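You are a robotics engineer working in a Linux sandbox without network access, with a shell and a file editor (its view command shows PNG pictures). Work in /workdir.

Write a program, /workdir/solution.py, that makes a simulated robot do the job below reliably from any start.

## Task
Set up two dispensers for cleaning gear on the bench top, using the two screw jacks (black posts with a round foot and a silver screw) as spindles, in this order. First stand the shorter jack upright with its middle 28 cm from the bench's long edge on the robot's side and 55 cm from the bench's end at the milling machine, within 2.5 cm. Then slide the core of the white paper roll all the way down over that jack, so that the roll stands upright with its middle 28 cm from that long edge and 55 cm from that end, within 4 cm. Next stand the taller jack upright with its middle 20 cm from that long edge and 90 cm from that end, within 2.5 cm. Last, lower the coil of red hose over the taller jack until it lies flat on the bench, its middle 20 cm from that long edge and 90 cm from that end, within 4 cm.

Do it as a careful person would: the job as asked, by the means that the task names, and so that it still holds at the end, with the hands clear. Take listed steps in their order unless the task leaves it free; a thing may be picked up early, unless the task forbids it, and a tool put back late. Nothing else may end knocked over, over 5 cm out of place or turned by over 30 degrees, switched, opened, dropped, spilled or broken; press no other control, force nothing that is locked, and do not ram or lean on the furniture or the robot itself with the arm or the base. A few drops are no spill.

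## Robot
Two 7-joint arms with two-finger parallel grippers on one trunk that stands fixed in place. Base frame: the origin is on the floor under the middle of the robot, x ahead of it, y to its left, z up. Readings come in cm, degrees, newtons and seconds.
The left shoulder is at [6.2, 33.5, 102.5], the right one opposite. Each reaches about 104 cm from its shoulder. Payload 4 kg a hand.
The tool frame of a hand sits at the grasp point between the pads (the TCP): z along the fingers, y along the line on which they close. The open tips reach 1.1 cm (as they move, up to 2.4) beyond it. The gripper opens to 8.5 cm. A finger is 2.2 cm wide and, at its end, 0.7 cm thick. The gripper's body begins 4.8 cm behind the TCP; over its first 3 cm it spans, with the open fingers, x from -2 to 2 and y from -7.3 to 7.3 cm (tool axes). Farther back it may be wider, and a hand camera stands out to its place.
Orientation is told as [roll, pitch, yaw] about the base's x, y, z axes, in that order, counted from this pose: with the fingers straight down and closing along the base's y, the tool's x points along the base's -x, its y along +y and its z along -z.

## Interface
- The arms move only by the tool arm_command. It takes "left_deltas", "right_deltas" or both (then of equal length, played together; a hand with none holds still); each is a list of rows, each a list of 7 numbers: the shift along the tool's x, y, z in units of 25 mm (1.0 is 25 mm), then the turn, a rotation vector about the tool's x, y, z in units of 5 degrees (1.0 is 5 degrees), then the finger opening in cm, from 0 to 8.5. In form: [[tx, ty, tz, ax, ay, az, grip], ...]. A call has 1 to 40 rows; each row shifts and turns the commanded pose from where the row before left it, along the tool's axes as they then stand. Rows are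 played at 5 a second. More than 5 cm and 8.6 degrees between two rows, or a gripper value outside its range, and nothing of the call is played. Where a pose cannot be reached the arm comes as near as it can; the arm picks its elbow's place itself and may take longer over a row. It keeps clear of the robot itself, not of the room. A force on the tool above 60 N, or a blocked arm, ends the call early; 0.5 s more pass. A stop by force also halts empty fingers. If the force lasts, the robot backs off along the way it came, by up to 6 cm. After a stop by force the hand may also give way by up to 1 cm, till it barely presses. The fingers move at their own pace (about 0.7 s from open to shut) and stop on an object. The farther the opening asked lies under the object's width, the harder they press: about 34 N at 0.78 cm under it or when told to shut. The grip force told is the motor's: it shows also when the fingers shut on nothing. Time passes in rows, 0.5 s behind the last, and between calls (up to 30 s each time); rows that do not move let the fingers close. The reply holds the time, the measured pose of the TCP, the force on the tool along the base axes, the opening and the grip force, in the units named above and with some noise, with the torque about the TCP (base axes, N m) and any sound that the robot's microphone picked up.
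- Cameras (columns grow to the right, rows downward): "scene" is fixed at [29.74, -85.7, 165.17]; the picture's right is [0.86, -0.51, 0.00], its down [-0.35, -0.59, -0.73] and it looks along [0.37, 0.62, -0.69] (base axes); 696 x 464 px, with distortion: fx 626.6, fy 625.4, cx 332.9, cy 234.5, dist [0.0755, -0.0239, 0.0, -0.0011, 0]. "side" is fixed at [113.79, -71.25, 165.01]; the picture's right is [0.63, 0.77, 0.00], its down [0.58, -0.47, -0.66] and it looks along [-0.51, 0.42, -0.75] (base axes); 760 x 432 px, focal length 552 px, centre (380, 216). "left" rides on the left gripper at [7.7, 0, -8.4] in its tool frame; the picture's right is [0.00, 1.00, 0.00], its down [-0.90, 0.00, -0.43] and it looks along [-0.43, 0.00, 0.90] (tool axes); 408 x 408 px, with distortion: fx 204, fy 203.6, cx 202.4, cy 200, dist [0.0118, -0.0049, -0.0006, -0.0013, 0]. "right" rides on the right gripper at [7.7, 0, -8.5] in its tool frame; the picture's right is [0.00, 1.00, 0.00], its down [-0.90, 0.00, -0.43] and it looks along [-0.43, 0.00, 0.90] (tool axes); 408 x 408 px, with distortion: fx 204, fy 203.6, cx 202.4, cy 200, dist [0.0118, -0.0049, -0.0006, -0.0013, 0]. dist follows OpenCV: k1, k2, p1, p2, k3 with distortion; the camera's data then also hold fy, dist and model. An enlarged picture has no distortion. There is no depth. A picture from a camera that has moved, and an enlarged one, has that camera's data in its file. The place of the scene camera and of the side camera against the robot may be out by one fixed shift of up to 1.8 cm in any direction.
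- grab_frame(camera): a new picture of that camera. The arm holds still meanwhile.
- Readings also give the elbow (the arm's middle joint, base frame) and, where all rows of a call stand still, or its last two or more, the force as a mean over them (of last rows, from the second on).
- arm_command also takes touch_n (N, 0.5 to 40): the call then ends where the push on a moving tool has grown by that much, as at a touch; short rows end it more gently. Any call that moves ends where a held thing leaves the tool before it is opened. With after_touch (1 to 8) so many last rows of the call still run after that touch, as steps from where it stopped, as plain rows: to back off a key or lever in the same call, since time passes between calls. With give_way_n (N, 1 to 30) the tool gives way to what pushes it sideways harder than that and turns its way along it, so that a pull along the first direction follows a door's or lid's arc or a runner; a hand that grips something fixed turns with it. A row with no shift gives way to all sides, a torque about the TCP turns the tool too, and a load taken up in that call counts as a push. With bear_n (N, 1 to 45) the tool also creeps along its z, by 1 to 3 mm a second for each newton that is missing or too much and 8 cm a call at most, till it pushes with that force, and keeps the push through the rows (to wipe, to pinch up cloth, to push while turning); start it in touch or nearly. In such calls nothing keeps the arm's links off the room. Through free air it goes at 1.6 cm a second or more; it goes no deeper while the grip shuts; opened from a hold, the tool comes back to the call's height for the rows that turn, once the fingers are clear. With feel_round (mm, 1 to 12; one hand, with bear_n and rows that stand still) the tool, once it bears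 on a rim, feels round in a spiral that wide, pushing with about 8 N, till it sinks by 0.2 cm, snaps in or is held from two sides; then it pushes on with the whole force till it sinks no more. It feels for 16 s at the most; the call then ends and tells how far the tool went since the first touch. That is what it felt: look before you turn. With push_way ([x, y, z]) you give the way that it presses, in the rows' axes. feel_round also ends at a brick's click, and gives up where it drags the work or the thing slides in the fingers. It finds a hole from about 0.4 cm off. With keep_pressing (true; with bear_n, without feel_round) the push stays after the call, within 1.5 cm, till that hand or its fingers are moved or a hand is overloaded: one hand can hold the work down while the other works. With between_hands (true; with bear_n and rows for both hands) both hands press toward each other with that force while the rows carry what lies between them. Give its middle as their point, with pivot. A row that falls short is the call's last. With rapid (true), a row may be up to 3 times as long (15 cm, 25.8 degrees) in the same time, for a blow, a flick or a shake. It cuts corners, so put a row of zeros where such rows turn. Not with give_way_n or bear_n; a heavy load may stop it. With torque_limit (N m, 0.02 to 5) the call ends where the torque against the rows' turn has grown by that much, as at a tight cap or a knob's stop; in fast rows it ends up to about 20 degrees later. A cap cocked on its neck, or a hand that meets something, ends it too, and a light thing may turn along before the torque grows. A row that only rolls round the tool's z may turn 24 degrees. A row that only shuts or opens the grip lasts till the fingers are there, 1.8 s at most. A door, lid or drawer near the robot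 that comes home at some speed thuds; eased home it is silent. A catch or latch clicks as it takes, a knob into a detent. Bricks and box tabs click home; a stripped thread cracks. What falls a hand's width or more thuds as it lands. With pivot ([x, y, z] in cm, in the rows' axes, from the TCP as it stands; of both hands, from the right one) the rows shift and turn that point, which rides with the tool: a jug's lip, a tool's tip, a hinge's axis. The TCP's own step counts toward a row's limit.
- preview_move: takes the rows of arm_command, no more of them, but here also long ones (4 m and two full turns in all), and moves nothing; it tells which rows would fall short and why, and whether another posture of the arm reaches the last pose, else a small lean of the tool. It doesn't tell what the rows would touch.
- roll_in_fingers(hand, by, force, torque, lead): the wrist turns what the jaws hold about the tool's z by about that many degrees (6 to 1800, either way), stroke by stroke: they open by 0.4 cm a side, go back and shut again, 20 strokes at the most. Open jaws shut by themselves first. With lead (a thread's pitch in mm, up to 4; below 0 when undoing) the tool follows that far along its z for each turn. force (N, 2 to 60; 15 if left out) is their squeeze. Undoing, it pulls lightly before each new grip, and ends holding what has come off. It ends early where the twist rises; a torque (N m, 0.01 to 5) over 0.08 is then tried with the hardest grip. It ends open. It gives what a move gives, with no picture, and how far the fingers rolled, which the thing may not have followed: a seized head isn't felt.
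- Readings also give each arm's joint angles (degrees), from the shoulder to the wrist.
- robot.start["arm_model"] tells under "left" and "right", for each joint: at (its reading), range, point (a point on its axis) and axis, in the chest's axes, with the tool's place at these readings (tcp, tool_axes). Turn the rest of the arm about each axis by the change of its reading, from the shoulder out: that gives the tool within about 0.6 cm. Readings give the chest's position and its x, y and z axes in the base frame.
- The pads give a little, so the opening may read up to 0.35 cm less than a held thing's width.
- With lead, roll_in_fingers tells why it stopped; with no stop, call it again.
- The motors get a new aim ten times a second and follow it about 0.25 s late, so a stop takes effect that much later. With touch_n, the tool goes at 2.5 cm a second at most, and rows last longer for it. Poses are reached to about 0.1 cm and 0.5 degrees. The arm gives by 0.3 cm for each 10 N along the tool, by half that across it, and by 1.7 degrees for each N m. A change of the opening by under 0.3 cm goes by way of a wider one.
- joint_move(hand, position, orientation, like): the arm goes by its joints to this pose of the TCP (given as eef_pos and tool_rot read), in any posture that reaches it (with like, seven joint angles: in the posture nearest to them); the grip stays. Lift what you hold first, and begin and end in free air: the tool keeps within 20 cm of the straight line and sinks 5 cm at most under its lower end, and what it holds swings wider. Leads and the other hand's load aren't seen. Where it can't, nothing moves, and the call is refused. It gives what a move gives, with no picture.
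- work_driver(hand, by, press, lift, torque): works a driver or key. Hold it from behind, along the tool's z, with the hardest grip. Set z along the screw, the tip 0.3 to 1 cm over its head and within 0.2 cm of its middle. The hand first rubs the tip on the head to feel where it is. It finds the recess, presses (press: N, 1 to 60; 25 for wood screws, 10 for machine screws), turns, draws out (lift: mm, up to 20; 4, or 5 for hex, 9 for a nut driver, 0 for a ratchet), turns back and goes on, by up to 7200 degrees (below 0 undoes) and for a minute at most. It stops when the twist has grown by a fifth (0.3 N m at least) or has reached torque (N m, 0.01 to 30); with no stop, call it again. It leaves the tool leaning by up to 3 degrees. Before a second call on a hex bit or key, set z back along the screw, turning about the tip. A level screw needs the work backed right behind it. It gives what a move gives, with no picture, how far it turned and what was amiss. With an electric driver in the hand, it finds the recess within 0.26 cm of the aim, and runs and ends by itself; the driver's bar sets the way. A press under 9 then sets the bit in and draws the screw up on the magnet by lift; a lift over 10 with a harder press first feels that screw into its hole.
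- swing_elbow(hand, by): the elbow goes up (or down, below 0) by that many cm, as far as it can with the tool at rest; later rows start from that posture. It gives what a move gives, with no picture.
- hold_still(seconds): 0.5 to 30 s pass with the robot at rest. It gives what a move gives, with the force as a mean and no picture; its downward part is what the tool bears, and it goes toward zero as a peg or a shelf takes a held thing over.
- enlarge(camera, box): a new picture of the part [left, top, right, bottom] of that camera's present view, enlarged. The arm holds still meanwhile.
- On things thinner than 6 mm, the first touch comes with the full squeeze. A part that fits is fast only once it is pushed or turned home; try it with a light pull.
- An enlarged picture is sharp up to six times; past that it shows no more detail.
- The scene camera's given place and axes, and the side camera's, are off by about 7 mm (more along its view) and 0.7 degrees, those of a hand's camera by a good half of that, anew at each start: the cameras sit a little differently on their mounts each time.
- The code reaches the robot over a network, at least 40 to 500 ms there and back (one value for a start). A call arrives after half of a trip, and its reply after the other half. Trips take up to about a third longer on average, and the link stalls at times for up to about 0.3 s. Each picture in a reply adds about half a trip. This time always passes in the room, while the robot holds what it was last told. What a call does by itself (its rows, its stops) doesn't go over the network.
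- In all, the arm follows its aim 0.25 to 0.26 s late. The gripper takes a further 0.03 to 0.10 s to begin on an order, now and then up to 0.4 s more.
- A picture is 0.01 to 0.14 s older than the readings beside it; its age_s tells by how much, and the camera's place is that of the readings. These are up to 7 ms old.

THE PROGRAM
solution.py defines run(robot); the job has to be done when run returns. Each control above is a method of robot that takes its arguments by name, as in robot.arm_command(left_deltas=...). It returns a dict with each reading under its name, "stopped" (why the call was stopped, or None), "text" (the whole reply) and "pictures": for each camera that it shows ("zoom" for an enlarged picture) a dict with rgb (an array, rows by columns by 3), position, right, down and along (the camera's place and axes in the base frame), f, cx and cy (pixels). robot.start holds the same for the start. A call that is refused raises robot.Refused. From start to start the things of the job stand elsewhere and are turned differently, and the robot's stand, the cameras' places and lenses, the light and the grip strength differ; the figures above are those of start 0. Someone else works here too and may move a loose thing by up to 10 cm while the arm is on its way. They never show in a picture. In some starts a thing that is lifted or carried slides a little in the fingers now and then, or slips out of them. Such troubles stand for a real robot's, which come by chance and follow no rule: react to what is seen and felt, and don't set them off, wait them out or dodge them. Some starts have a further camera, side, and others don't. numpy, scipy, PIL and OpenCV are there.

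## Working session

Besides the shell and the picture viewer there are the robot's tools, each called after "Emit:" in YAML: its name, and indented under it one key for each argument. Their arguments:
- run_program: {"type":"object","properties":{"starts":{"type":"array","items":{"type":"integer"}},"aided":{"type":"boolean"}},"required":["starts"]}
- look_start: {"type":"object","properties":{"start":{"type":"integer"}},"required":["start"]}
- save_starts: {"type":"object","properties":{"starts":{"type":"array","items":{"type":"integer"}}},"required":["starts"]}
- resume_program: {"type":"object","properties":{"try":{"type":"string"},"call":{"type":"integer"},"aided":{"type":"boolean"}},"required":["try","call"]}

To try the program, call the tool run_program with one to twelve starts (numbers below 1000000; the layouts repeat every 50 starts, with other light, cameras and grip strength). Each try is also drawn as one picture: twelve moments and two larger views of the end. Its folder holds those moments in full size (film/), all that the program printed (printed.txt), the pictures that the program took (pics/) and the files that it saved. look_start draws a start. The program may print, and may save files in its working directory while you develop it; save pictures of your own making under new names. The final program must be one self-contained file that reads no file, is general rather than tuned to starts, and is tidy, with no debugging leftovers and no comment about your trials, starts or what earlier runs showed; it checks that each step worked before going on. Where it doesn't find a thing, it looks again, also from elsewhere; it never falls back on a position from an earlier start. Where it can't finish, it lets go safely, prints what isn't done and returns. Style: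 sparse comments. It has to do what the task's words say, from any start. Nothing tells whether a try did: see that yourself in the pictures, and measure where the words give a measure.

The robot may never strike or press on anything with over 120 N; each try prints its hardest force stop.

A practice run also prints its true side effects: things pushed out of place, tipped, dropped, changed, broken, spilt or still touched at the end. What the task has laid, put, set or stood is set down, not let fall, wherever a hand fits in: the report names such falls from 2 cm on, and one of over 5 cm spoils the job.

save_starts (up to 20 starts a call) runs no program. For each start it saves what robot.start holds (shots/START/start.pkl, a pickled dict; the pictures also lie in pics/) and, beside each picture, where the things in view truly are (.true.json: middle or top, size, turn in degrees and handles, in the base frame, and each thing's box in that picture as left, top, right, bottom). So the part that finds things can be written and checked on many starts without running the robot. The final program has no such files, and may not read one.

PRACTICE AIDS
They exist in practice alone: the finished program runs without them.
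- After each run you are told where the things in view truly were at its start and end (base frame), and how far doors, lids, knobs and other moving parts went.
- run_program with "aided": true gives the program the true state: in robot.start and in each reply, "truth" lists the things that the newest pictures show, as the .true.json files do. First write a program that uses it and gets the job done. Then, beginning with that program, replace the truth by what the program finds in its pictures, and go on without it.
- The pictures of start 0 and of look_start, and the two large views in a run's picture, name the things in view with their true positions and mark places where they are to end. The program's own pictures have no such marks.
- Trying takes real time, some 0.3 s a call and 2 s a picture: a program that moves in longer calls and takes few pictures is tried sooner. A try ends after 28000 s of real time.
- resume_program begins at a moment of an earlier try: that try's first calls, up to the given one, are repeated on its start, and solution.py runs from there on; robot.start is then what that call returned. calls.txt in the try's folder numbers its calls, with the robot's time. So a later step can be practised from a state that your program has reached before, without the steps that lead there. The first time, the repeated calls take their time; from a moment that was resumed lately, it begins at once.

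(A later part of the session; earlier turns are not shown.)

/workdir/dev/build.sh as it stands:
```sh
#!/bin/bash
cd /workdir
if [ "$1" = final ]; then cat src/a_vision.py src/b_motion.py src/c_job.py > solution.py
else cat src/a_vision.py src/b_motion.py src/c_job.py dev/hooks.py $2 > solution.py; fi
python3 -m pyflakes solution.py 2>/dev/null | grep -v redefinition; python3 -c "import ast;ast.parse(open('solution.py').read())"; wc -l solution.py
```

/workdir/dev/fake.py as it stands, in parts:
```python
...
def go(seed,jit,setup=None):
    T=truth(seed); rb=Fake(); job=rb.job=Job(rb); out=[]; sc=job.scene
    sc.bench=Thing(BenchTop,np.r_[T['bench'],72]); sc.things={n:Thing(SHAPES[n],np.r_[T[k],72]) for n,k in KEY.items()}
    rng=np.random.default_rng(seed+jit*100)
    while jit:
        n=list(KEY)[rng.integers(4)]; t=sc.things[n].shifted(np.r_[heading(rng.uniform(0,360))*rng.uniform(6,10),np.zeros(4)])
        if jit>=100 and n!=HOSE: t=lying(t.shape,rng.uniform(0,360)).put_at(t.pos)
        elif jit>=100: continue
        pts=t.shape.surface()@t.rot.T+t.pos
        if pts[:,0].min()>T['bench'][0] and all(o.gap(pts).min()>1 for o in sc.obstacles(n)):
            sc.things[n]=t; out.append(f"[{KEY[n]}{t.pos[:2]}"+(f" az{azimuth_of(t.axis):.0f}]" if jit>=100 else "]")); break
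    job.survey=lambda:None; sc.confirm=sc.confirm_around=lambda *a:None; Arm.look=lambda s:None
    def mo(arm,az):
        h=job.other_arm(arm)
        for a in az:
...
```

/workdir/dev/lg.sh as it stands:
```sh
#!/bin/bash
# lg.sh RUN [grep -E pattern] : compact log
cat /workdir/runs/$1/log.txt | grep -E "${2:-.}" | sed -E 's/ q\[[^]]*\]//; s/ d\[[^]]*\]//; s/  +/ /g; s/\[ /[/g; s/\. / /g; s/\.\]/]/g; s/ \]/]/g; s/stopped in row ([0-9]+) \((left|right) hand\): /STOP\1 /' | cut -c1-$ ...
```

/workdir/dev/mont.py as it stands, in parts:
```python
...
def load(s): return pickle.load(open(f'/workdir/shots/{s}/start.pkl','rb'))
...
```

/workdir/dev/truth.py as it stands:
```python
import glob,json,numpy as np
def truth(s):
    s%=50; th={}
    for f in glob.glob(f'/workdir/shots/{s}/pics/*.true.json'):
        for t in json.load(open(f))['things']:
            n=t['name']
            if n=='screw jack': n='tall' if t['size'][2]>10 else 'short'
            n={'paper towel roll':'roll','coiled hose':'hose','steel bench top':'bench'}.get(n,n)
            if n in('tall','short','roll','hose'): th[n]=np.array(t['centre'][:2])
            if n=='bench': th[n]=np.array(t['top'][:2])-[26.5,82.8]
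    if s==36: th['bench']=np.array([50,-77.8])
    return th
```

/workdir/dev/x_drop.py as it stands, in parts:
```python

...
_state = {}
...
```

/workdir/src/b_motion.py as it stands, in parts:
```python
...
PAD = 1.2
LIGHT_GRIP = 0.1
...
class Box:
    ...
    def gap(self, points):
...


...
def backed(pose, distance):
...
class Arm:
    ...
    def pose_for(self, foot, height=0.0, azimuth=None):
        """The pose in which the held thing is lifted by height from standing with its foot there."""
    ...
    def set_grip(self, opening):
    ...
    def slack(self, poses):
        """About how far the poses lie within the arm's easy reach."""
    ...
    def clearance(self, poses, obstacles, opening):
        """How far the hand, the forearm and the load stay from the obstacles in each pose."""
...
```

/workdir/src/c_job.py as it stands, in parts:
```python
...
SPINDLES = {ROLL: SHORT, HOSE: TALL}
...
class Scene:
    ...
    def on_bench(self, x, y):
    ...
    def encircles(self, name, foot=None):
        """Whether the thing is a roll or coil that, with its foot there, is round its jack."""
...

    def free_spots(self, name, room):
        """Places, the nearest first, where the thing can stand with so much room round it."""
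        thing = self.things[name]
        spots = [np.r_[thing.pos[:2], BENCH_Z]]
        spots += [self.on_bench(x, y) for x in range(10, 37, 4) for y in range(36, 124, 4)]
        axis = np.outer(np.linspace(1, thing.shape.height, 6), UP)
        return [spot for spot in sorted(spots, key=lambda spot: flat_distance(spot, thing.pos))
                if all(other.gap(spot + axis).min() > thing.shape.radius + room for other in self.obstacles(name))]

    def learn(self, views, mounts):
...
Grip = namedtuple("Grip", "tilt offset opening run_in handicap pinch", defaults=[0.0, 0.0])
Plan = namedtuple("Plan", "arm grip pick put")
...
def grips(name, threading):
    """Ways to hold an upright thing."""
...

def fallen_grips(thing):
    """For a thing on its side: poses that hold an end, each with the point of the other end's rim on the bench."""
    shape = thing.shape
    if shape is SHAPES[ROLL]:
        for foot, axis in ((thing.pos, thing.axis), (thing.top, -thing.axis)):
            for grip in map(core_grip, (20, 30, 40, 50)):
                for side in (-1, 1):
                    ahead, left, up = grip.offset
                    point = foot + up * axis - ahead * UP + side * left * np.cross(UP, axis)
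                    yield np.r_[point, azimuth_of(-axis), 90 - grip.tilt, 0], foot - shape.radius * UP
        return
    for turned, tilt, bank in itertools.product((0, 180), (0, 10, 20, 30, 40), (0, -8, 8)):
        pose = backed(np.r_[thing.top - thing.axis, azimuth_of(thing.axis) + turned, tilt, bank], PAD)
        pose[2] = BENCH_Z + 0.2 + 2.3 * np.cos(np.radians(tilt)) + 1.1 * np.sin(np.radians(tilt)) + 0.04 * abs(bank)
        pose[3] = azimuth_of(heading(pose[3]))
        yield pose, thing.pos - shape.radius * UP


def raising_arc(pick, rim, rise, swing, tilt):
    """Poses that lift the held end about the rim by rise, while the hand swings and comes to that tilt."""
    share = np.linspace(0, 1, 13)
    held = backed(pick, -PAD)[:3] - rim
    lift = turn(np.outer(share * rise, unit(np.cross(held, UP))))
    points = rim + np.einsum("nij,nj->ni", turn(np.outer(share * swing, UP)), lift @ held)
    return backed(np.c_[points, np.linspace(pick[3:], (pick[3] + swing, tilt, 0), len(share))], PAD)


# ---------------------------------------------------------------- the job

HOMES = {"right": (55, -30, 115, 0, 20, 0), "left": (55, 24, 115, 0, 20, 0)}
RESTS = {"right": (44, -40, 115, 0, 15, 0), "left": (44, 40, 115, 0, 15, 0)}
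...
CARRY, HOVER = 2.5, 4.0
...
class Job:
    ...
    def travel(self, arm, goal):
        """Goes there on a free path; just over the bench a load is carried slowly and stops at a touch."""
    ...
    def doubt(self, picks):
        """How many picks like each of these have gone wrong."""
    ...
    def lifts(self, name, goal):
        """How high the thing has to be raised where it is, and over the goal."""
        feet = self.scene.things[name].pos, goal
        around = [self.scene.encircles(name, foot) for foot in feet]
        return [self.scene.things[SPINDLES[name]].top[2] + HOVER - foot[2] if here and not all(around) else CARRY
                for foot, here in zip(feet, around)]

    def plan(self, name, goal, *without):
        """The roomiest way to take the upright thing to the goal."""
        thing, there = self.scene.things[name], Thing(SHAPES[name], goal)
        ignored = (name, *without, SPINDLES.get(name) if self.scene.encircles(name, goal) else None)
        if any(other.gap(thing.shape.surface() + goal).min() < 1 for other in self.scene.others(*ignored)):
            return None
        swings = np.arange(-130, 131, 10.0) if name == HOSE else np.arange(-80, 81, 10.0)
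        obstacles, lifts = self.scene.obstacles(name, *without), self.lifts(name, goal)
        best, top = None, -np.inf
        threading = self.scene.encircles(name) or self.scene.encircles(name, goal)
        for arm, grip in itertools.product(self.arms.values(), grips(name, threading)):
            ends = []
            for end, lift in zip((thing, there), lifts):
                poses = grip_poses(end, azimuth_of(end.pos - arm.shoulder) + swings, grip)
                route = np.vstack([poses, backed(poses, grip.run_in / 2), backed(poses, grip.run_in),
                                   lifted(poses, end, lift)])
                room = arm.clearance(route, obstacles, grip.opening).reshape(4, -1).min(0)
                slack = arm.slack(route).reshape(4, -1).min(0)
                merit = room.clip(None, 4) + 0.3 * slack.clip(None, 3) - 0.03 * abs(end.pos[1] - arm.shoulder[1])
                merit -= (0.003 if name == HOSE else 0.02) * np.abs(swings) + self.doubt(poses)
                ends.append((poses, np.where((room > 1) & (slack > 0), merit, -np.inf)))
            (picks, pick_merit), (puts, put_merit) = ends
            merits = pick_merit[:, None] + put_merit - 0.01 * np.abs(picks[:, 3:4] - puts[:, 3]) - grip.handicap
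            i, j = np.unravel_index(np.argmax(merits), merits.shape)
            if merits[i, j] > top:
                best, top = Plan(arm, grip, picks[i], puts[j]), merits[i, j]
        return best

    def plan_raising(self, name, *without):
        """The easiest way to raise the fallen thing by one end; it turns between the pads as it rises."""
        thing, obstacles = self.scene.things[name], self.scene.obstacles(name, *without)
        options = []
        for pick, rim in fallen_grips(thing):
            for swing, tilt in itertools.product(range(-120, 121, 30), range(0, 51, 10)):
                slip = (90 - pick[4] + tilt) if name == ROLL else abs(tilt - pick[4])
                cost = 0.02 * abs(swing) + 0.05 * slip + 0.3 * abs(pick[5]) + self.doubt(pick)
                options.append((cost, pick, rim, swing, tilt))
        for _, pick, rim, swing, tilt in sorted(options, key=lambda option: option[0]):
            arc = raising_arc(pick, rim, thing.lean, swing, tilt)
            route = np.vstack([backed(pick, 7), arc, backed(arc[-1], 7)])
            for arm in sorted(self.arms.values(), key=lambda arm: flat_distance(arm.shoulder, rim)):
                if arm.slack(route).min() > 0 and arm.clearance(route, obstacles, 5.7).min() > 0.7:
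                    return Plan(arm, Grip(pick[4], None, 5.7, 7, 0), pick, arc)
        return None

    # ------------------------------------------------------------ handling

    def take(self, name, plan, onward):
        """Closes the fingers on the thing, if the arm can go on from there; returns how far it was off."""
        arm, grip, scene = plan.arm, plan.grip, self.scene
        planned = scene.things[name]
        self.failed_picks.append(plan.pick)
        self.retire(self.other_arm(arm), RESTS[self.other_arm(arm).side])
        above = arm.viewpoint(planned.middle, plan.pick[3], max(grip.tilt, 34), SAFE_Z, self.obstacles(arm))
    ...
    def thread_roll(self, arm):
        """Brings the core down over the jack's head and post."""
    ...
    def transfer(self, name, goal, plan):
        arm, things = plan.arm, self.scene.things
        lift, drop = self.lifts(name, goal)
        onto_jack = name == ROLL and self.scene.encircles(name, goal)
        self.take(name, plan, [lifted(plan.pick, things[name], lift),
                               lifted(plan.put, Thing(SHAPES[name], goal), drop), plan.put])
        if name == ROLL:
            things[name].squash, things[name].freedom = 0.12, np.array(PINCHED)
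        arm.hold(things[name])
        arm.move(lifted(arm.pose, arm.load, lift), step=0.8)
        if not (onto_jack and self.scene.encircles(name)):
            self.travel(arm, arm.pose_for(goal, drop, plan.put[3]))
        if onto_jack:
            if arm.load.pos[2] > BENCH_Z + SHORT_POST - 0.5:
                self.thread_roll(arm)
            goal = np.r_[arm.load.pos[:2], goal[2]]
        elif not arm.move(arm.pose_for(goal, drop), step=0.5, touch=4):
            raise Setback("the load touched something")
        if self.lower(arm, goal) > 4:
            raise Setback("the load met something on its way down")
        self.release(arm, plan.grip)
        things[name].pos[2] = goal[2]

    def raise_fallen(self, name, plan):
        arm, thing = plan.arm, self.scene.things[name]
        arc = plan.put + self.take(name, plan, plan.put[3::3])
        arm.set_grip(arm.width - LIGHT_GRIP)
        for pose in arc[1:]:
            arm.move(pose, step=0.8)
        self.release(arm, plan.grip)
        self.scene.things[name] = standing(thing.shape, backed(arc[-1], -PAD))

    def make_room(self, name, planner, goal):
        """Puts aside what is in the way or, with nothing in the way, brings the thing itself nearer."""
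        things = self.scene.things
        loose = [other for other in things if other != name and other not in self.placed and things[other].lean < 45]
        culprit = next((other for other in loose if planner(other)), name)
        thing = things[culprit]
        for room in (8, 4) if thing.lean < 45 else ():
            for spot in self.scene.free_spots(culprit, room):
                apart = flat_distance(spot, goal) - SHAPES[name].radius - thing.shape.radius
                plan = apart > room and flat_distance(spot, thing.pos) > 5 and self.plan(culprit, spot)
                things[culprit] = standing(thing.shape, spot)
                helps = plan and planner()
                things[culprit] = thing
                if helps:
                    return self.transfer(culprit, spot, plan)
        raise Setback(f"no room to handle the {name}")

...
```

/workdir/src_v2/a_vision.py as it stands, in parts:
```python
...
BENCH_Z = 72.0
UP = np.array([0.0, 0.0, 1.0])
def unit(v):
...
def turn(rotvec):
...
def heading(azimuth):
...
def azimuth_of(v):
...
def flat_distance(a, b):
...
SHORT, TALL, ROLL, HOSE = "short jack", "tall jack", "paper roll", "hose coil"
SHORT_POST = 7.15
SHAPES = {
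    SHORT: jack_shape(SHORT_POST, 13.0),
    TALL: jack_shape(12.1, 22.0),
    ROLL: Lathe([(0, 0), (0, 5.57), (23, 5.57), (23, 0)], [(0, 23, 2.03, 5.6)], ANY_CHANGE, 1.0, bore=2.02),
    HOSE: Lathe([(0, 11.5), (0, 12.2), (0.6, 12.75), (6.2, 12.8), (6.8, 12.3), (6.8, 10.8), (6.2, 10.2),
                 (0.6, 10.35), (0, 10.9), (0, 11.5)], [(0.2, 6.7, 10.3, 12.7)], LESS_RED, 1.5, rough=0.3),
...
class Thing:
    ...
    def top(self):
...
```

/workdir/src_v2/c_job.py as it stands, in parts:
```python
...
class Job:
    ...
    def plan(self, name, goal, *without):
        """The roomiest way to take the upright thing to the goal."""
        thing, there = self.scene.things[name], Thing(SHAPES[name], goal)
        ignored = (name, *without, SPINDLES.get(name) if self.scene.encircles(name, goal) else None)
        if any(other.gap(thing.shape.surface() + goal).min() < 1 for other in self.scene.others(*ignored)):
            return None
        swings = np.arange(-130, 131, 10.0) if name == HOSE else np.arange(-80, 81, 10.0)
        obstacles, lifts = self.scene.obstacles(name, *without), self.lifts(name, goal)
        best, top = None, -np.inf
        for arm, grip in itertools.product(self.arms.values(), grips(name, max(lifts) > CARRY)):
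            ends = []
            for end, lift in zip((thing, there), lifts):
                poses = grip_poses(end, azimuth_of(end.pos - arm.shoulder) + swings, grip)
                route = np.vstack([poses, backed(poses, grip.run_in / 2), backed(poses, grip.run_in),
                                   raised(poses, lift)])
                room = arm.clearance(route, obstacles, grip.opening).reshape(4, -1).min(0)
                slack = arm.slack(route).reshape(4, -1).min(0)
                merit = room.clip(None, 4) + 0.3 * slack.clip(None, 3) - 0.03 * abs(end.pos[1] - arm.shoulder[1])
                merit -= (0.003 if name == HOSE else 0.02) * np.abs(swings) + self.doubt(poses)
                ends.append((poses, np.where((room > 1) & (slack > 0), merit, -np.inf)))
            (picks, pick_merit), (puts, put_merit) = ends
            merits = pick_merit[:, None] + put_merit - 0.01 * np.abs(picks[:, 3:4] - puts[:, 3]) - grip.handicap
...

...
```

Emit:
run_program:
  starts: [12,15,16,18]
  aided: true

```text
start 12: the program ran to its end; ended at 166 s after 100 calls; force stops 0; side effects: paper roll was dropped, not set down; paper towel roll was let fall 9 cm into its place; picture: runs/019_start12/film.png
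truly, at the start (base frame, cm): screw jack middle [70.5, -23.0, 75.6], turned 1.0 degrees; steel bench top top [76.5, 0.0, 72.0], turned 180.0 degrees; paper towel roll middle [57.7, -11.2, 83.5], turned 95.0 degrees; screw jack middle [59.5, 13.6, 78.0], turned -31.0 degrees; coiled hose middle [68.0, 32.0, 75.4], turned 180.0 degrees; jack five head middle [59.5, 13.6, 93.0], turned to -0.0 degrees (shut 0.0, open 3600.0); jack five thread middle [59.5, 13.6, 86.3], slid to -0.0 (shut 0.0, open 2.0); jack three head middle [70.5, -23.0, 84.0], turned to -0.0 degrees (shut 0.0, open 3600.0); jack three thread middle [70.5, -23.0, 79.3], slid to -0.0 (shut 0.0, open 2.0); degreaser bottle trigger middle [53.1, 53.9, 90.0], turned to -0.0 degrees (shut 0.0, open 20.0); degreaser bottle middle [56.0, 55.0, 83.2], turned 20.0 degrees
truly, at the end (base frame, cm): screw jack middle [78.6, -28.0, 75.6], turned -4.0 degrees; steel bench top top [76.5, 0.0, 72.0], turned 180.0 degrees; paper towel roll middle [77.9, -27.7, 85.4], turned 76.0 degrees; screw jack middle [59.5, 13.6, 78.0], turned -31.0 degrees; coiled hose middle [68.0, 32.0, 75.4], turned 180.0 degrees; jack five head middle [59.5, 13.6, 93.0], turned to -0.0 degrees (shut 0.0, open 3600.0); jack five thread middle [59.5, 13.6, 86.3], slid to -0.0 (shut 0.0, open 2.0); degreaser bottle trigger middle [53.1, 53.9, 90.0], turned to -0.0 degrees (shut 0.0, open 20.0); jack three head middle [78.6, -28.0, 84.0], turned to 0.1 degrees (shut 0.0, open 3600.0); jack three thread middle [78.6, -28.0, 79.3], slid to 0.0 (shut 0.0, open 2.0)
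truly, parts that move: jack five head turns from 0 (shut) to 3600 (open) degrees: -0 at the start, -0 to -0 on the way, -0 at the end; jack five thread slides from 0 (shut) to 20 (open) mm: -0 at the start, -0 to -0 on the way, -0 at the end; jack three head turns from 0 (shut) to 3600 (open) degrees: -0 at the start, -0 to 0.1 on the way, 0.1 at the end; jack three thread slides from 0 (shut) to 20 (open) mm: -0 at the start, -0 to -0 on the way, 0 at the end; degreaser bottle trigger turns from 0 (shut) to 20 (open) degrees: -0 at the start, -0 to -0 on the way, -0 at the end; vice two front jaw slides from 0 (shut) to 12 (open) mm: 6.1 at the start, 6.1 to 6.1 on the way, 6.1 at the end; program eighteen key slides from 0 (shut) to 2 (open) mm: -0 at the start, -0 to -0 on the way, -0 at the end; program fifteen key slides from 0 (shut) to 2 (open) mm: -0 at the start, -0 to -0 on the way, -0 at the end

start 15: the program ran to its end; ended at 262 s after 119 calls; force stops 0; side effects: paper roll tipped; paper roll was dropped, not set down; paper towel roll was let fall 23 cm into its place; picture: runs/019_start15/film.png
truly, at the start (base frame, cm): screw jack middle [61.2, -26.3, 75.6], turned 54.0 degrees; steel bench top top [76.5, 5.0, 72.0], turned 180.0 degrees; paper towel roll middle [74.0, 2.4, 83.5], turned -29.0 degrees; screw jack middle [58.3, 5.9, 78.0], turned -176.0 degrees; coiled hose middle [60.4, 35.6, 75.4], turned 179.0 degrees; jack five head middle [58.3, 5.9, 93.0], turned to -0.0 degrees (shut 0.0, open 3600.0); jack five thread middle [58.3, 5.9, 86.3], slid to -0.0 (shut 0.0, open 2.0); jack three head middle [61.2, -26.3, 84.0], turned to -0.0 degrees (shut 0.0, open 3600.0); jack three thread middle [61.2,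 -26.3, 79.3], slid to -0.0 (shut 0.0, open 2.0); degreaser bottle trigger middle [53.1, 58.9, 90.0], turned to -0.0 degrees (shut 0.0, open 20.0)
truly, at the end (base frame, cm): screw jack middle [78.1, -23.0, 75.6], turned 49.0 degrees; steel bench top top [76.5, 5.0, 72.0], turned 180.0 degrees; paper towel roll middle [62.9, -28.4, 77.4], turned -65.0 degrees; screw jack middle [58.3, 5.9, 78.0], turned -176.0 degrees; coiled hose middle [60.4, 35.6, 75.4], turned 179.0 degrees; jack five head middle [58.3, 5.9, 93.0], turned to -0.0 degrees (shut 0.0, open 3600.0); jack five thread middle [58.3, 5.9, 86.3], slid to -0.0 (shut 0.0, open 2.0); program eighteen key middle [70.3, -62.7, 102.2], slid to -0.0 (shut 0.0, open 0.2); program fourteen key middle [72.3, -62.7, 104.5], slid to -0.0 (shut 0.0, open 0.2); program seventeen key middle [72.3, -62.7, 102.2], slid to -0.0 (shut 0.0, open 0.2); jack three head middle [78.1, -23.0, 84.0], turned to 0.1 degrees (shut 0.0, open 3600.0); program thirteen key middle [74.4, -62.7, 104.5], slid to -0.0 (shut 0.0, open 0.2); program sixteen key middle [74.4, -62.7, 102.2], slid to -0.0 (shut 0.0, open 0.2); program six key middle [78.2, -62.7, 104.5], slid to -0.0 (shut 0.0, open 0.2); program nine key middle [78.2, -62.7, 102.2], slid to -0.0 (shut 0.0, open 0.2); program five key middle [80.2, -62.7, 104.5], slid to -0.0 (shut 0.0, open 0.2)
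truly, parts that move: jack five head turns from 0 (shut) to 3600 (open) degrees: -0 at the start, -0 to -0 on the way, -0 at the end; jack five thread slides from 0 (shut) to 20 (open) mm: -0 at the start, -0 to -0 on the way, -0 at the end; jack three head turns from 0 (shut) to 3600 (open) degrees: -0 at the start, -0 to 0.1 on the way, 0.1 at the end; jack three thread slides from 0 (shut) to 20 (open) mm: -0 at the start, -0 to -0 on the way, 0 at the end; degreaser bottle trigger turns from 0 (shut) to 20 (open) degrees: -0 at the start, -0 to -0 on the way, -0 at the end; program eighteen key slides from 0 (shut) to 2 (open) mm: -0 at the start, -0 to -0 on the way, -0 at the end; program fourteen key slides from 0 (shut) to 2 (open) mm: -0 at the start, -0 to -0 on the way, -0 at the end; program seventeen key slides from 0 (shut) to 2 (open) mm: -0 at the start, -0 to -0 on the way, -0 at the end
Not done: the paper roll isn't in its place.
Not done: the tall jack isn't in its place.
Not done: the hose coil isn't in its place.

start 16: the program ran to its end; ended at 211 s after 124 calls; force stops 0; side effects: paper roll was dropped, not set down; paper towel roll was let fall 9 cm into its place; picture: runs/019_start16/film.png
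truly, at the start (base frame, cm): screw jack middle [62.9, -43.8, 75.6], turned -153.0 degrees; steel bench top top [76.5, -5.0, 72.0], turned -180.0 degrees; paper towel roll middle [59.9, -18.9, 83.5], turned 26.0 degrees; screw jack middle [55.4, -3.6, 78.0], turned 169.0 degrees; coiled hose middle [66.5, 26.1, 75.4], turned -76.0 degrees; jack five head middle [55.4, -3.6, 93.0], turned to -0.0 degrees (shut 0.0, open 3600.0); jack five thread middle [55.4, -3.6, 86.3], slid to -0.0 (shut 0.0, open 2.0); jack three head middle [62.9, -43.8, 84.0], turned to -0.0 degrees (shut 0.0, open 3600.0); jack three thread middle [62.9, -43.8, 79.3], slid to -0.0 (shut 0.0, open 2.0); degreaser bottle trigger middle [53.1, 49.0, 90.0], turned to -0.0 degrees (shut 0.0, open 20.0)
truly, at the end (base frame, cm): screw jack middle [78.2, -32.9, 75.6], turned -139.0 degrees; steel bench top top [76.5, -5.0, 72.0], turned -180.0 degrees; paper towel roll middle [78.4, -32.6, 85.5], turned 53.0 degrees; screw jack middle [55.4, -3.6, 78.0], turned 169.0 degrees; coiled hose middle [66.5, 26.1, 75.4], turned -76.0 degrees; jack five head middle [55.4, -3.6, 93.0], turned to -0.0 degrees (shut 0.0, open 3600.0); degreaser bottle trigger middle [53.1, 49.0, 90.0], turned to -0.0 degrees (shut 0.0, open 20.0); jack three head middle [78.2, -32.9, 84.0], turned to -0.0 degrees (shut 0.0, open 3600.0); jack five thread middle [55.4, -3.6, 86.3], slid to -0.0 (shut 0.0, open 2.0); jack three thread middle [78.2, -32.9, 79.3], slid to -0.0 (shut 0.0, open 2.0); degreaser bottle middle [56.0, 50.0, 83.2], turned 20.0 degrees
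truly, parts that move: jack five head turns from 0 (shut) to 3600 (open) degrees: -0 at the start, -0 to -0 on the way, -0 at the end; jack five thread slides from 0 (shut) to 20 (open) mm: -0 at the start, -0 to -0 on the way, -0 at the end; jack three head turns from 0 (shut) to 3600 (open) degrees: -0 at the start, -0 to 0.1 on the way, -0 at the end; jack three thread slides from 0 (shut) to 20 (open) mm: -0 at the start, -0 to -0 on the way, -0 at the end; degreaser bottle trigger turns from 0 (shut) to 20 (open) degrees: -0 at the start, -0 to -0 on the way, -0 at the end; program twelve key slides from 0 (shut) to 2 (open) mm: -0 at the start, -0 to -0 on the way, -0 at the end; program fifteen key slides from 0 (shut) to 2 (open) mm: -0 at the start, -0 to -0 on the way, -0 at the end; program eighteen key slides from 0 (shut) to 2 (open) mm: -0 at the start, -0 to -0 on the way, -0 at the end

start 18: the program ran to its end; ended at 262 s after 121 calls; force stops 0; side effects: none; picture: runs/019_start18/film.png
truly, at the start (base frame, cm): screw jack middle [64.6, -26.9, 75.6], turned -90.0 degrees; steel bench top top [76.5, 0.0, 72.0], turned -180.0 degrees; paper towel roll middle [68.4, -9.5, 83.5], turned 40.0 degrees; screw jack middle [54.0, 5.6, 78.0], turned -179.0 degrees; coiled hose middle [64.7, 27.6, 75.4], turned 164.0 degrees; jack three head middle [64.6, -26.9, 84.0], turned to -0.0 degrees (shut 0.0, open 3600.0); jack five head middle [54.0, 5.6, 93.0], turned to -0.0 degrees (shut 0.0, open 3600.0); jack three thread middle [64.6, -26.9, 79.3], slid to -0.0 (shut 0.0, open 2.0); jack five thread middle [54.0, 5.6, 86.3], slid to -0.0 (shut 0.0, open 2.0); degreaser bottle trigger middle [53.1, 54.0, 90.0], turned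 to -0.0 degrees (shut 0.0, open 20.0); degreaser bottle middle [56.0, 55.0, 83.2], turned 20.0 degrees
truly, at the end (base frame, cm): screw jack middle [78.1, -27.9, 75.6], turned -92.0 degrees; steel bench top top [76.5, 0.0, 72.0], turned -180.0 degrees; paper towel roll middle [77.8, -27.3, 85.4], turned 22.0 degrees; screw jack middle [54.0, 5.6, 78.0], turned -179.0 degrees; coiled hose middle [64.7, 27.6, 75.4], turned 164.0 degrees; jack five head middle [54.0, 5.6, 93.0], turned to -0.0 degrees (shut 0.0, open 3600.0); jack five thread middle [54.0, 5.6, 86.3], slid to -0.0 (shut 0.0, open 2.0); jack three head middle [78.1, -27.9, 84.0], turned to 0.0 degrees (shut 0.0, open 3600.0); degreaser bottle trigger middle [53.1, 54.0, 90.0], turned to -0.0 degrees (shut 0.0, open 20.0); jack three thread middle [78.1, -27.9, 79.3], slid to -0.0 (shut 0.0, open 2.0)
truly, parts that move: jack three head turns from 0 (shut) to 3600 (open) degrees: -0 at the start, -0 to -0 on the way, 0 at the end; jack five head turns from 0 (shut) to 3600 (open) degrees: -0 at the start, -0 to -0 on the way, -0 at the end; jack three thread slides from 0 (shut) to 20 (open) mm: -0 at the start, -0 to -0 on the way, -0 at the end; jack five thread slides from 0 (shut) to 20 (open) mm: -0 at the start, -0 to -0 on the way, -0 at the end; degreaser bottle trigger turns from 0 (shut) to 20 (open) degrees: -0 at the start, -0 to -0 on the way, -0 at the end; vice two front jaw slides from 0 (shut) to 12 (open) mm: 6.1 at the start, 6.1 to 6.1 on the way, 6.1 at the end; program eighteen key slides from 0 (shut) to 2 (open) mm: -0 at the start, -0 to -0 on the way, -0 at the end; program fifteen key slides from 0 (shut) to 2 (open) mm: -0 at the start, -0 to -0 on the way, -0 at the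 end
```

```bash
cd /workdir && for s in 12 16; do echo == $s; dev/lg.sh 019_start$s . 105 | sed -n '/DROP/,$p' | grep -vE 'sup .* (hose|tall)|pic |F\[.*w8\.[45]|w8\.[45]' | head -32; done; echo == 15;  dev/lg.sh 019_start15 'DROP|!!|TRUE|find_any' 120 | sed -n '/DROP/,$p' | head -8
```

```text
== 12
DROP
 #71 t131 arm r3 [75.6 -31.6 110.3 4.6 23.5 -0.4] w5.74 F[0.2 0.1 -0] thud
!! Trying again: dropped on purpose
 #73 t133 arm r7 [55.1 -30 115.2 -0.1 19.8 0.2] w5.74 F[-1.1 -0.5 0.2] 
> survey
 TRUE short (78.2, -28.0, 75.6) (5.6, 5.6, 7.2)
 TRUE paper (78.1, -27.9, 85.5) (11.2, 11.2, 23.0)
 sup 0.90 v2 paper [78.23 -28.08 73.79] ax[-0.01 0.01] sq0.00 err[0.06 -0.1]
> do_step paper roll
< plan 0.2s paper roll [78.07 -27.91 74.1] right tilt 16 pick [78.33 -31.37 95.29 4.29 16 0] end 4
> take paper roll
 #81 t140 arm r6 [66.8 -29.2 105.8 4.4 34 -0.3] w5.74 F[0.6 0.1 -0.4] 
 sup 0.84 v1 paper [78.19 -28.08 73.83] ax[-0 0.01] sq0.00 err[0.04 -0.09]
 #84 t143 arm r5 [76.5 -31.3 102.2 4.2 16.2 0.1] w5.74 F[0.3 0.1 0.2] 
 sup 0.90 v1 paper [77.93 -27.73 73.84] ax[0 -0.01] sq0.00 err[-0.12 0.09]
 #87 t144 arm r3 [76.2 -31.5 102.1 4.2 16.2 0.1] w5.74 F[0.1 -0.3 0.2] 
 #88 t148 arm r17 [78.1 -31.3 95.2 4.3 15.7 0.3] w5.74 F[0 0.2 -0.1] touch2.5 
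 sup 0.86 v1 paper [78.12 -27.88 73.93] ax[-0.01 -0] sq0.00 err[-0.04 -0.01]
 #90 t151 arm r3 [78.1 -31.3 95.5 4.7 15.6 0] w3.61 F[-0.6 -0.2 2.6] 
 #91 t153 arm r6 [77.6 -31.3 97.7 4.9 15.9 0] w3.61 F[-2.1 -0 -0.8] 
> lower
 #92 t157 arm r26 [77.8 -31.3 95.7 4.9 16.1 -0.1] w3.43 F[-0.3 0.1 0.6] touch3 STOP17 the force on the to
 #93 t158 arm r3 [77.8 -31.3 95.7 4.3 16.6 -0.2] w5.72 F[-0 0.2 -0.2] 
 #94 t161 arm r9 [75.9 -31.6 102.4 4.3 16.6 -0.2] w5.72 F[-0 -0.1 0.1] 
 #96 t163 arm r8 [54.7 -30.1 115.1 0.4 20 0] w5.72 F[-1 0 0.2] 
> survey
 TRUE short (78.6, -28.0, 75.6) (5.6, 5.6, 7.2)
 TRUE paper (77.9, -27.7, 85.4) (11.2, 11.2, 23.0)
 sup 0.92 v2 paper [78.56 -28.09 73.79] ax[-0.05 0.03] sq0.00 err[0.06 -0.1]
== 16
DROP
 #95 t176 arm r3 [75.4 -33.7 110.5 0.5 23.5 -0.4] w5.71 F[0.1 -0.3 -0.3] 
!! Trying again: dropped on purpose
 #97 t179 arm r7 [54.9 -29.8 115.1 -0.2 20.3 -0.1] w5.71 F[-0.7 0.3 0.1] 
> survey
 TRUE paper (78.8, -32.4, 85.4) (11.2, 11.2, 23.0)
 sup 0.08 v2 paper [78.14 -30.74 72] err[-0.66 1.66]
 sup 0.81 v2 paper [78.37 -32.91 73.74] ax[0.05 0.04] sq0.00 err[0.11 -0.09]
> do_step paper roll
< plan 0.2s paper roll [78.15 -32.9 74.1] right tilt 16 pick [79.37 -35.57 95.3 0.47 16 0] end 0
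> take paper roll
 #105 t186 arm r6 [67.5 -32.5 106 0.9 33.8 0.1] w5.71 F[0.5 -0.1 -0.3] 
 sup 0.81 v1 paper [78.36 -32.89 73.8] ax[0.05 0.04] sq0.00 err[0.09 -0.08]
 #108 t188 arm r5 [77.5 -35.6 102 0.4 15.9 -0.1] w5.71 F[0.1 -0.2 0.3] 
 sup 0.90 v1 paper [77.99 -32.55 73.81] ax[0.06 0.02] sq0.00 err[-0.12 0.1]
 #111 t190 arm r3 [77.2 -35.6 102 0.4 15.9 -0.1] w5.71 F[-0.1 0.3 -0.2] 
 #112 t194 arm r17 [79.4 -35.7 95.3 0.4 16.1 0.4] w5.71 F[0.2 -0.1 0.1] touch2.5 
 sup 0.84 v1 paper [77.9 -32.59 73.83] ax[0.06 0.02] sq0.00 err[-0.18 0.09]
 #114 t196 arm r3 [79.3 -35.8 95.6 0.5 16 0] w3.69 F[-0.7 -0.8 2.3] 
 #115 t198 arm r6 [78.7 -35.8 97.7 0.7 17.2 0.3] w3.62 F[-1 -0.4 -1.5] 
> lower
 #116 t202 arm r26 [78.2 -36.1 95.7 0.8 18.5 0.9] w3.57 F[-1.2 -1 0.1] touch3 STOP18 the force on the too
 #117 t204 arm r3 [78.3 -36 95.7 0.3 19.2 0.8] w5.74 F[-0 0.1 -0.2] 
 #118 t206 arm r9 [76 -36.1 102.3 0.3 19.2 0.8] w5.74 F[-0.2 -0.2 0.2] 
 #120 t209 arm r8 [55.2 -30.1 114.9 0.3 20.2 0] w5.74 F[-0.7 -0.1 0.5] 
> survey
 TRUE paper (78.4, -32.6, 85.5) (11.2, 11.2, 23.0)
 sup 0.79 v2 paper [78.36 -32.95 73.73] ax[0.01 0.03] sq0.00 err[0.08 -0.05]
== 15
DROP
!! Trying again: dropped on purpose
 TRUE paper (62.9, -28.4, 77.4) (11.2, 11.2, 23.0)
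< find_anywhere 17.7s paper [52.49 -33.2 77.6] ax[0.91 0.42] sq0.00 err[0.01 0.05]
< find_anywhere 3.5s short [78.18 -22.98 72] err[0.08 0.02]
!! Trying again: no room to handle the paper roll
!! Trying again: no room to handle the paper roll
!! Trying again: no room to handle the paper roll
```

```bash
cd /workdir && python3 - <<'EOF'
def sub(f, a, b):
    s = open(f).read(); assert s.count(a) == 1, a
    open(f, 'w').write(s.replace(a, b))
C='src/c_job.py'
sub(C, '''        feet = self.scene.things[name].pos, goal
        around = [self.scene.encircles(name, foot) for foot in feet]
        return [self.scene.things[SPINDLES[name]].top[2] + HOVER - foot[2] if here and not all(around) else CARRY
                for foot, here in zip(feet, around)]
''', '''        things = self.scene.things
        return [things[SPINDLES[name]].top[2] + HOVER - foot[2] if self.scene.encircles(name, foot) else CARRY
                for foot in (things[name].pos, goal)]
''')
sub(C, '''        threading = self.scene.encircles(name) or self.scene.encircles(name, goal)
        for arm, grip in itertools.product(self.arms.values(), grips(name, threading)):''',
'''        for arm, grip in itertools.product(self.arms.values(), grips(name, max(lifts) > CARRY)):''')
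sub(C, '''        onto_jack = name == ROLL and self.scene.encircles(name, goal)
''', '')
sub(C, '''        if not (onto_jack and self.scene.encircles(name)):
            self.travel(arm, arm.pose_for(goal, drop, plan.put[3]))
        if onto_jack:
            if arm.load.pos[2] > BENCH_Z + SHORT_POST - 0.5:
                self.thread_roll(arm)
''', '''        self.travel(arm, arm.pose_for(goal, drop, plan.put[3]))
        if name == ROLL and drop > CARRY:
            self.thread_roll(arm)
''')
s = open(C).read()
a = s.index('def fallen_grips'); b = s.index('# ---------------------------------------------------------------- the job')
s = s[:a] + '''def fallen_grips(thing):
    """For a thing on its side: poses that hold an end, each with the other end's rim point on the bench."""
    shape = thing.shape
    if shape is SHAPES[ROLL]:
        for foot, axis in ((thing.pos, thing.axis), (thing.top, -thing.axis)):
            for grip, side in itertools.product(map(core_grip, (20, 30, 40, 50, 60, 68)), (-1, 1)):
                ahead, left, up = grip.offset
                wall = foot + side * left * np.cross(UP, axis)
                yield np.r_[wall + up * axis - ahead * UP, azimuth_of(-axis), 90 - grip.tilt, 0], wall - shape.radius * UP
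        return
    for turned, tilt, bank in itertools.product((0, 180), (0, 10, 20, 30, 40), (0, -8, 8)):
        pose = backed(np.r_[thing.top - thing.axis, azimuth_of(thing.axis) + turned, tilt, bank], PAD)
        pose[2] = BENCH_Z + 0.2 + 2.3 * np.cos(np.radians(tilt)) + 1.1 * np.sin(np.radians(tilt)) + 0.04 * abs(bank)
        pose[3] = azimuth_of(heading(pose[3]))
        yield pose, thing.pos - shape.radius * UP


def raising_arc(pick, rim, rise, pull, swing, tilt):
    """Poses that draw the rim nearer by pull and lift the held end about it by rise.

    On the way the hand swings about the upright by that angle and comes to that tilt.
    """
    share = np.linspace(0, 1, 13)[1:]
    held = backed(pick, -PAD)[:3] - rim
    lift = turn(np.outer(share * rise, unit(np.cross(held, UP))))
    points = rim + pull * unit(held * (1, 1, 0)) + np.einsum("nij,nj->ni", turn(np.outer(share * swing, UP)), lift @ held)
    return backed(np.c_[points, pick[3:] + np.outer(share, (swing, tilt - pick[4], -pick[5]))], PAD)


''' + s[b:]
a = s.index('    def plan_raising'); b = s.index('    # ------------------------------------------------------------ handling')
s = s[:a] + '''    def plan_raising(self, name, *without):
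        """The easiest way to raise the fallen thing by one end; it turns between the pads as it rises."""
        thing, obstacles = self.scene.things[name], self.scene.obstacles(name, *without)
        grip = Grip(0, None, 5.7, 7, pinch=3.35 if name == ROLL else 0.0)

        def free(arm, poses):
            return arm.slack(poses).min() > 0 and arm.clearance(poses, obstacles, grip.opening).min() > 0.7

        options = []
        for arm, (pick, rim) in itertools.product(self.arms.values(), fallen_grips(thing)):
            if free(arm, np.array([pick, backed(pick, grip.run_in)])):
                for pull, swing, tilt in itertools.product((0, 8, 16), range(-120, 121, 30), range(0, 61, 10)):
                    slip = (tilt - 2 * pick[4]) if name == ROLL else abs(tilt - pick[4])
                    cost = 0.1 * pull + 0.02 * abs(swing) + 0.05 * slip + 0.3 * abs(pick[5]) + self.doubt(pick)
                    options.append((cost + 0.01 * flat_distance(arm.shoulder, rim), arm, pick, rim, pull, swing, tilt))
        for _, arm, pick, rim, *shape in sorted(options, key=lambda option: option[0]):
            arc = raising_arc(pick, rim, thing.lean, *shape)
            spot = np.r_[backed(arc[-1], -PAD)[:2], BENCH_Z]
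            if free(arm, np.vstack([arc, backed(arc[-1], grip.run_in)])) and self.scene.has_room(name, spot, 3, *without):
                return Plan(arm, grip, pick, arc)
        return None

''' + s[b:]
open(C, 'w').write(s)
sub(C, '''    def free_spots(self, name, room):
        """Places, the nearest first, where the thing can stand with so much room round it."""
        thing = self.things[name]
        spots = [np.r_[thing.pos[:2], BENCH_Z]]
        spots += [self.on_bench(x, y) for x in range(10, 37, 4) for y in range(36, 124, 4)]
        axis = np.outer(np.linspace(1, thing.shape.height, 6), UP)
        return [spot for spot in sorted(spots, key=lambda spot: flat_distance(spot, thing.pos))
                if all(other.gap(spot + axis).min() > thing.shape.radius + room for other in self.obstacles(name))]
''', '''    def has_room(self, name, spot, room, *without):
        """Whether the thing can stand on the bench there with so much room round it."""
        shape = SHAPES[name]
        axis = spot + np.outer(np.linspace(1, shape.height, 6), UP)
        return spot[0] > self.bench.pos[0] + 0.75 * shape.radius and all(
            other.gap(axis).min() > shape.radius + room for other in self.obstacles(name, *without))

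    def free_spots(self, name, room):
        """Places with so much room for the thing, the nearest first."""
        here = np.r_[self.things[name].pos[:2], BENCH_Z]
        spots = [here] + [self.on_bench(x, y) for x in range(10, 37, 4) for y in range(36, 124, 4)]
        return sorted((spot for spot in spots if self.has_room(name, spot, room)), key=lambda spot: flat_distance(spot, here))
''')
sub(C, '''        arm.set_grip(arm.width - LIGHT_GRIP)
        for pose in arc[1:]:''', '''        if not plan.grip.pinch:
            arm.set_grip(arm.width - LIGHT_GRIP)
        for pose in arc:''')
sub(C, "plan.put[3::3])", "plan.put[2::3])")
EOF
sed -i 's/^        if jit>=100 and n!=HOSE/        if jit>=200: n=ROLL; t=sc.things[n].put_at(sc.on_bench(28,55)+heading(rng.uniform(0,360))*rng.uniform(12,22)); sc.things[SHORT]=sc.things[SHORT].put_at(sc.on_bench(28,55)); job.placed.add(SHORT)\n        if jit>=100 and n!=HOSE/' dev/fake.py
OMP_NUM_THREADS=1 timeout 570 python3 dev/fake.py 200 0 20 | cut -c1-130
```

```text
0 1s [roll[ 69.3 -59.8] az57] !!no room to handle the paper roll UNDONE
1 5s [roll[ 65. -28.] az-69] RAISE:r[-69.1  22.    0. ]>[-69.1  10. ] r:r22/-17 t:l25/0 h:l0/9
2 10s [roll[100.6 -22.4] az173] RAISE:r[-7.2 22.   0. ]>[-7.2 50. ] r:r52/2(P) r:r22/-8 t:r25/0 h:l0/-65
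3 4s [roll[ 75.3 -38.4] az137] RAISE:r[-42.6  70.    0. ]>[-42.6   0. ] r:r16/3 t:l25/0 h:l0/-53
4 4s [roll[ 65.8 -30.7] az-74] RAISE:r[-73.7  70.    0. ]>[-73.7   0. ] r:r22/-7 t:l35/0 h:l0/54
5 2s [roll[ 76.1 -35.1] az-115] !!no room to handle the paper roll UNDONE
6 5s [roll[ 70.6 -33.4] az-37] RAISE:r[-36.9  70.    0. ]>[-36.9  30. ] r:r22/-18 t:l25/0 h:l0/30
7 1s [roll[ 95.  -30.7] az-115] !!no room to handle the paper roll UNDONE
8 5s [roll[106.1 -43. ] az170] RAISE:r[-10.3  70.    0. ]>[-10.3  60. ] r:r58/2(P) r:r22/3 t:r25/0 h:l0/19
9 7s [roll[ 80.2 -40.3] az3] RAISE:r[ 3.1 70.   0. ]>[ 3.1 50. ] r:r58/2(P) r:r22/2 t:l25/0 h:l0/-78
10 7s [roll[ 93.8 -41.9] az150] RAISE:r[-29.9  70.    0. ]>[-29.9  50. ] r:r50/-18(P) r:r22/3 t:l25/0 h:l0/42
11 4s [roll[ 70.  -13.9] az-129] RAISE:r[50.9 30.   0. ]>[50.9 10. ] r:r16/3 t:r25/0 h:l0/-53
12 0s [roll[ 92.7 -40.7] az53] !!no room to handle the paper roll UNDONE
13 6s [roll[85.8 -9.9] az-179] RAISE:r[ 0.7 40.   0. ]>[ 0.7 40. ] r:r40/2(P) r:r22/-8 t:l25/0 h:l0/9
14 4s [roll[ 86.5 -54.9] az125] RAISE:r[-55.  30.   0.]>[-55.  30.] r:r22/-18 t:r25/0 h:l0/-65
15 8s [roll[ 68.3 -13.4] az58] RAISE:r[58.3 70.   0. ]>[58.3 40. ] r:l22/3(P) r:r22/-8 t:l25/0 h:l0/-53
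16 1s [roll[ 94.3 -29.9] az-118] !!no room to handle the paper roll UNDONE
17 1s [roll[ 82.3 -63.3] az68] !!no room to handle the paper roll UNDONE
18 4s [roll[ 64.3 -46.3] az113] RAISE:r[-67.4  70.    0. ]>[-67.4   0. ] r:r22/-17 t:l25/0 h:l0/19
19 4s [roll[ 72.8 -36.7] az-81] RAISE:r[-80.8  30.    0. ]>[-20.8  20. ] r:r22/-17 t:r25/0 h:l0/-66
```

```bash
cd /workdir && python3 dev/mk_drop.py 12:r:0:0 15:r:-3:0 4:r:-3.2:1 && dev/build.sh dev dev/x_drop.py
```

```text
1368 solution.py
```

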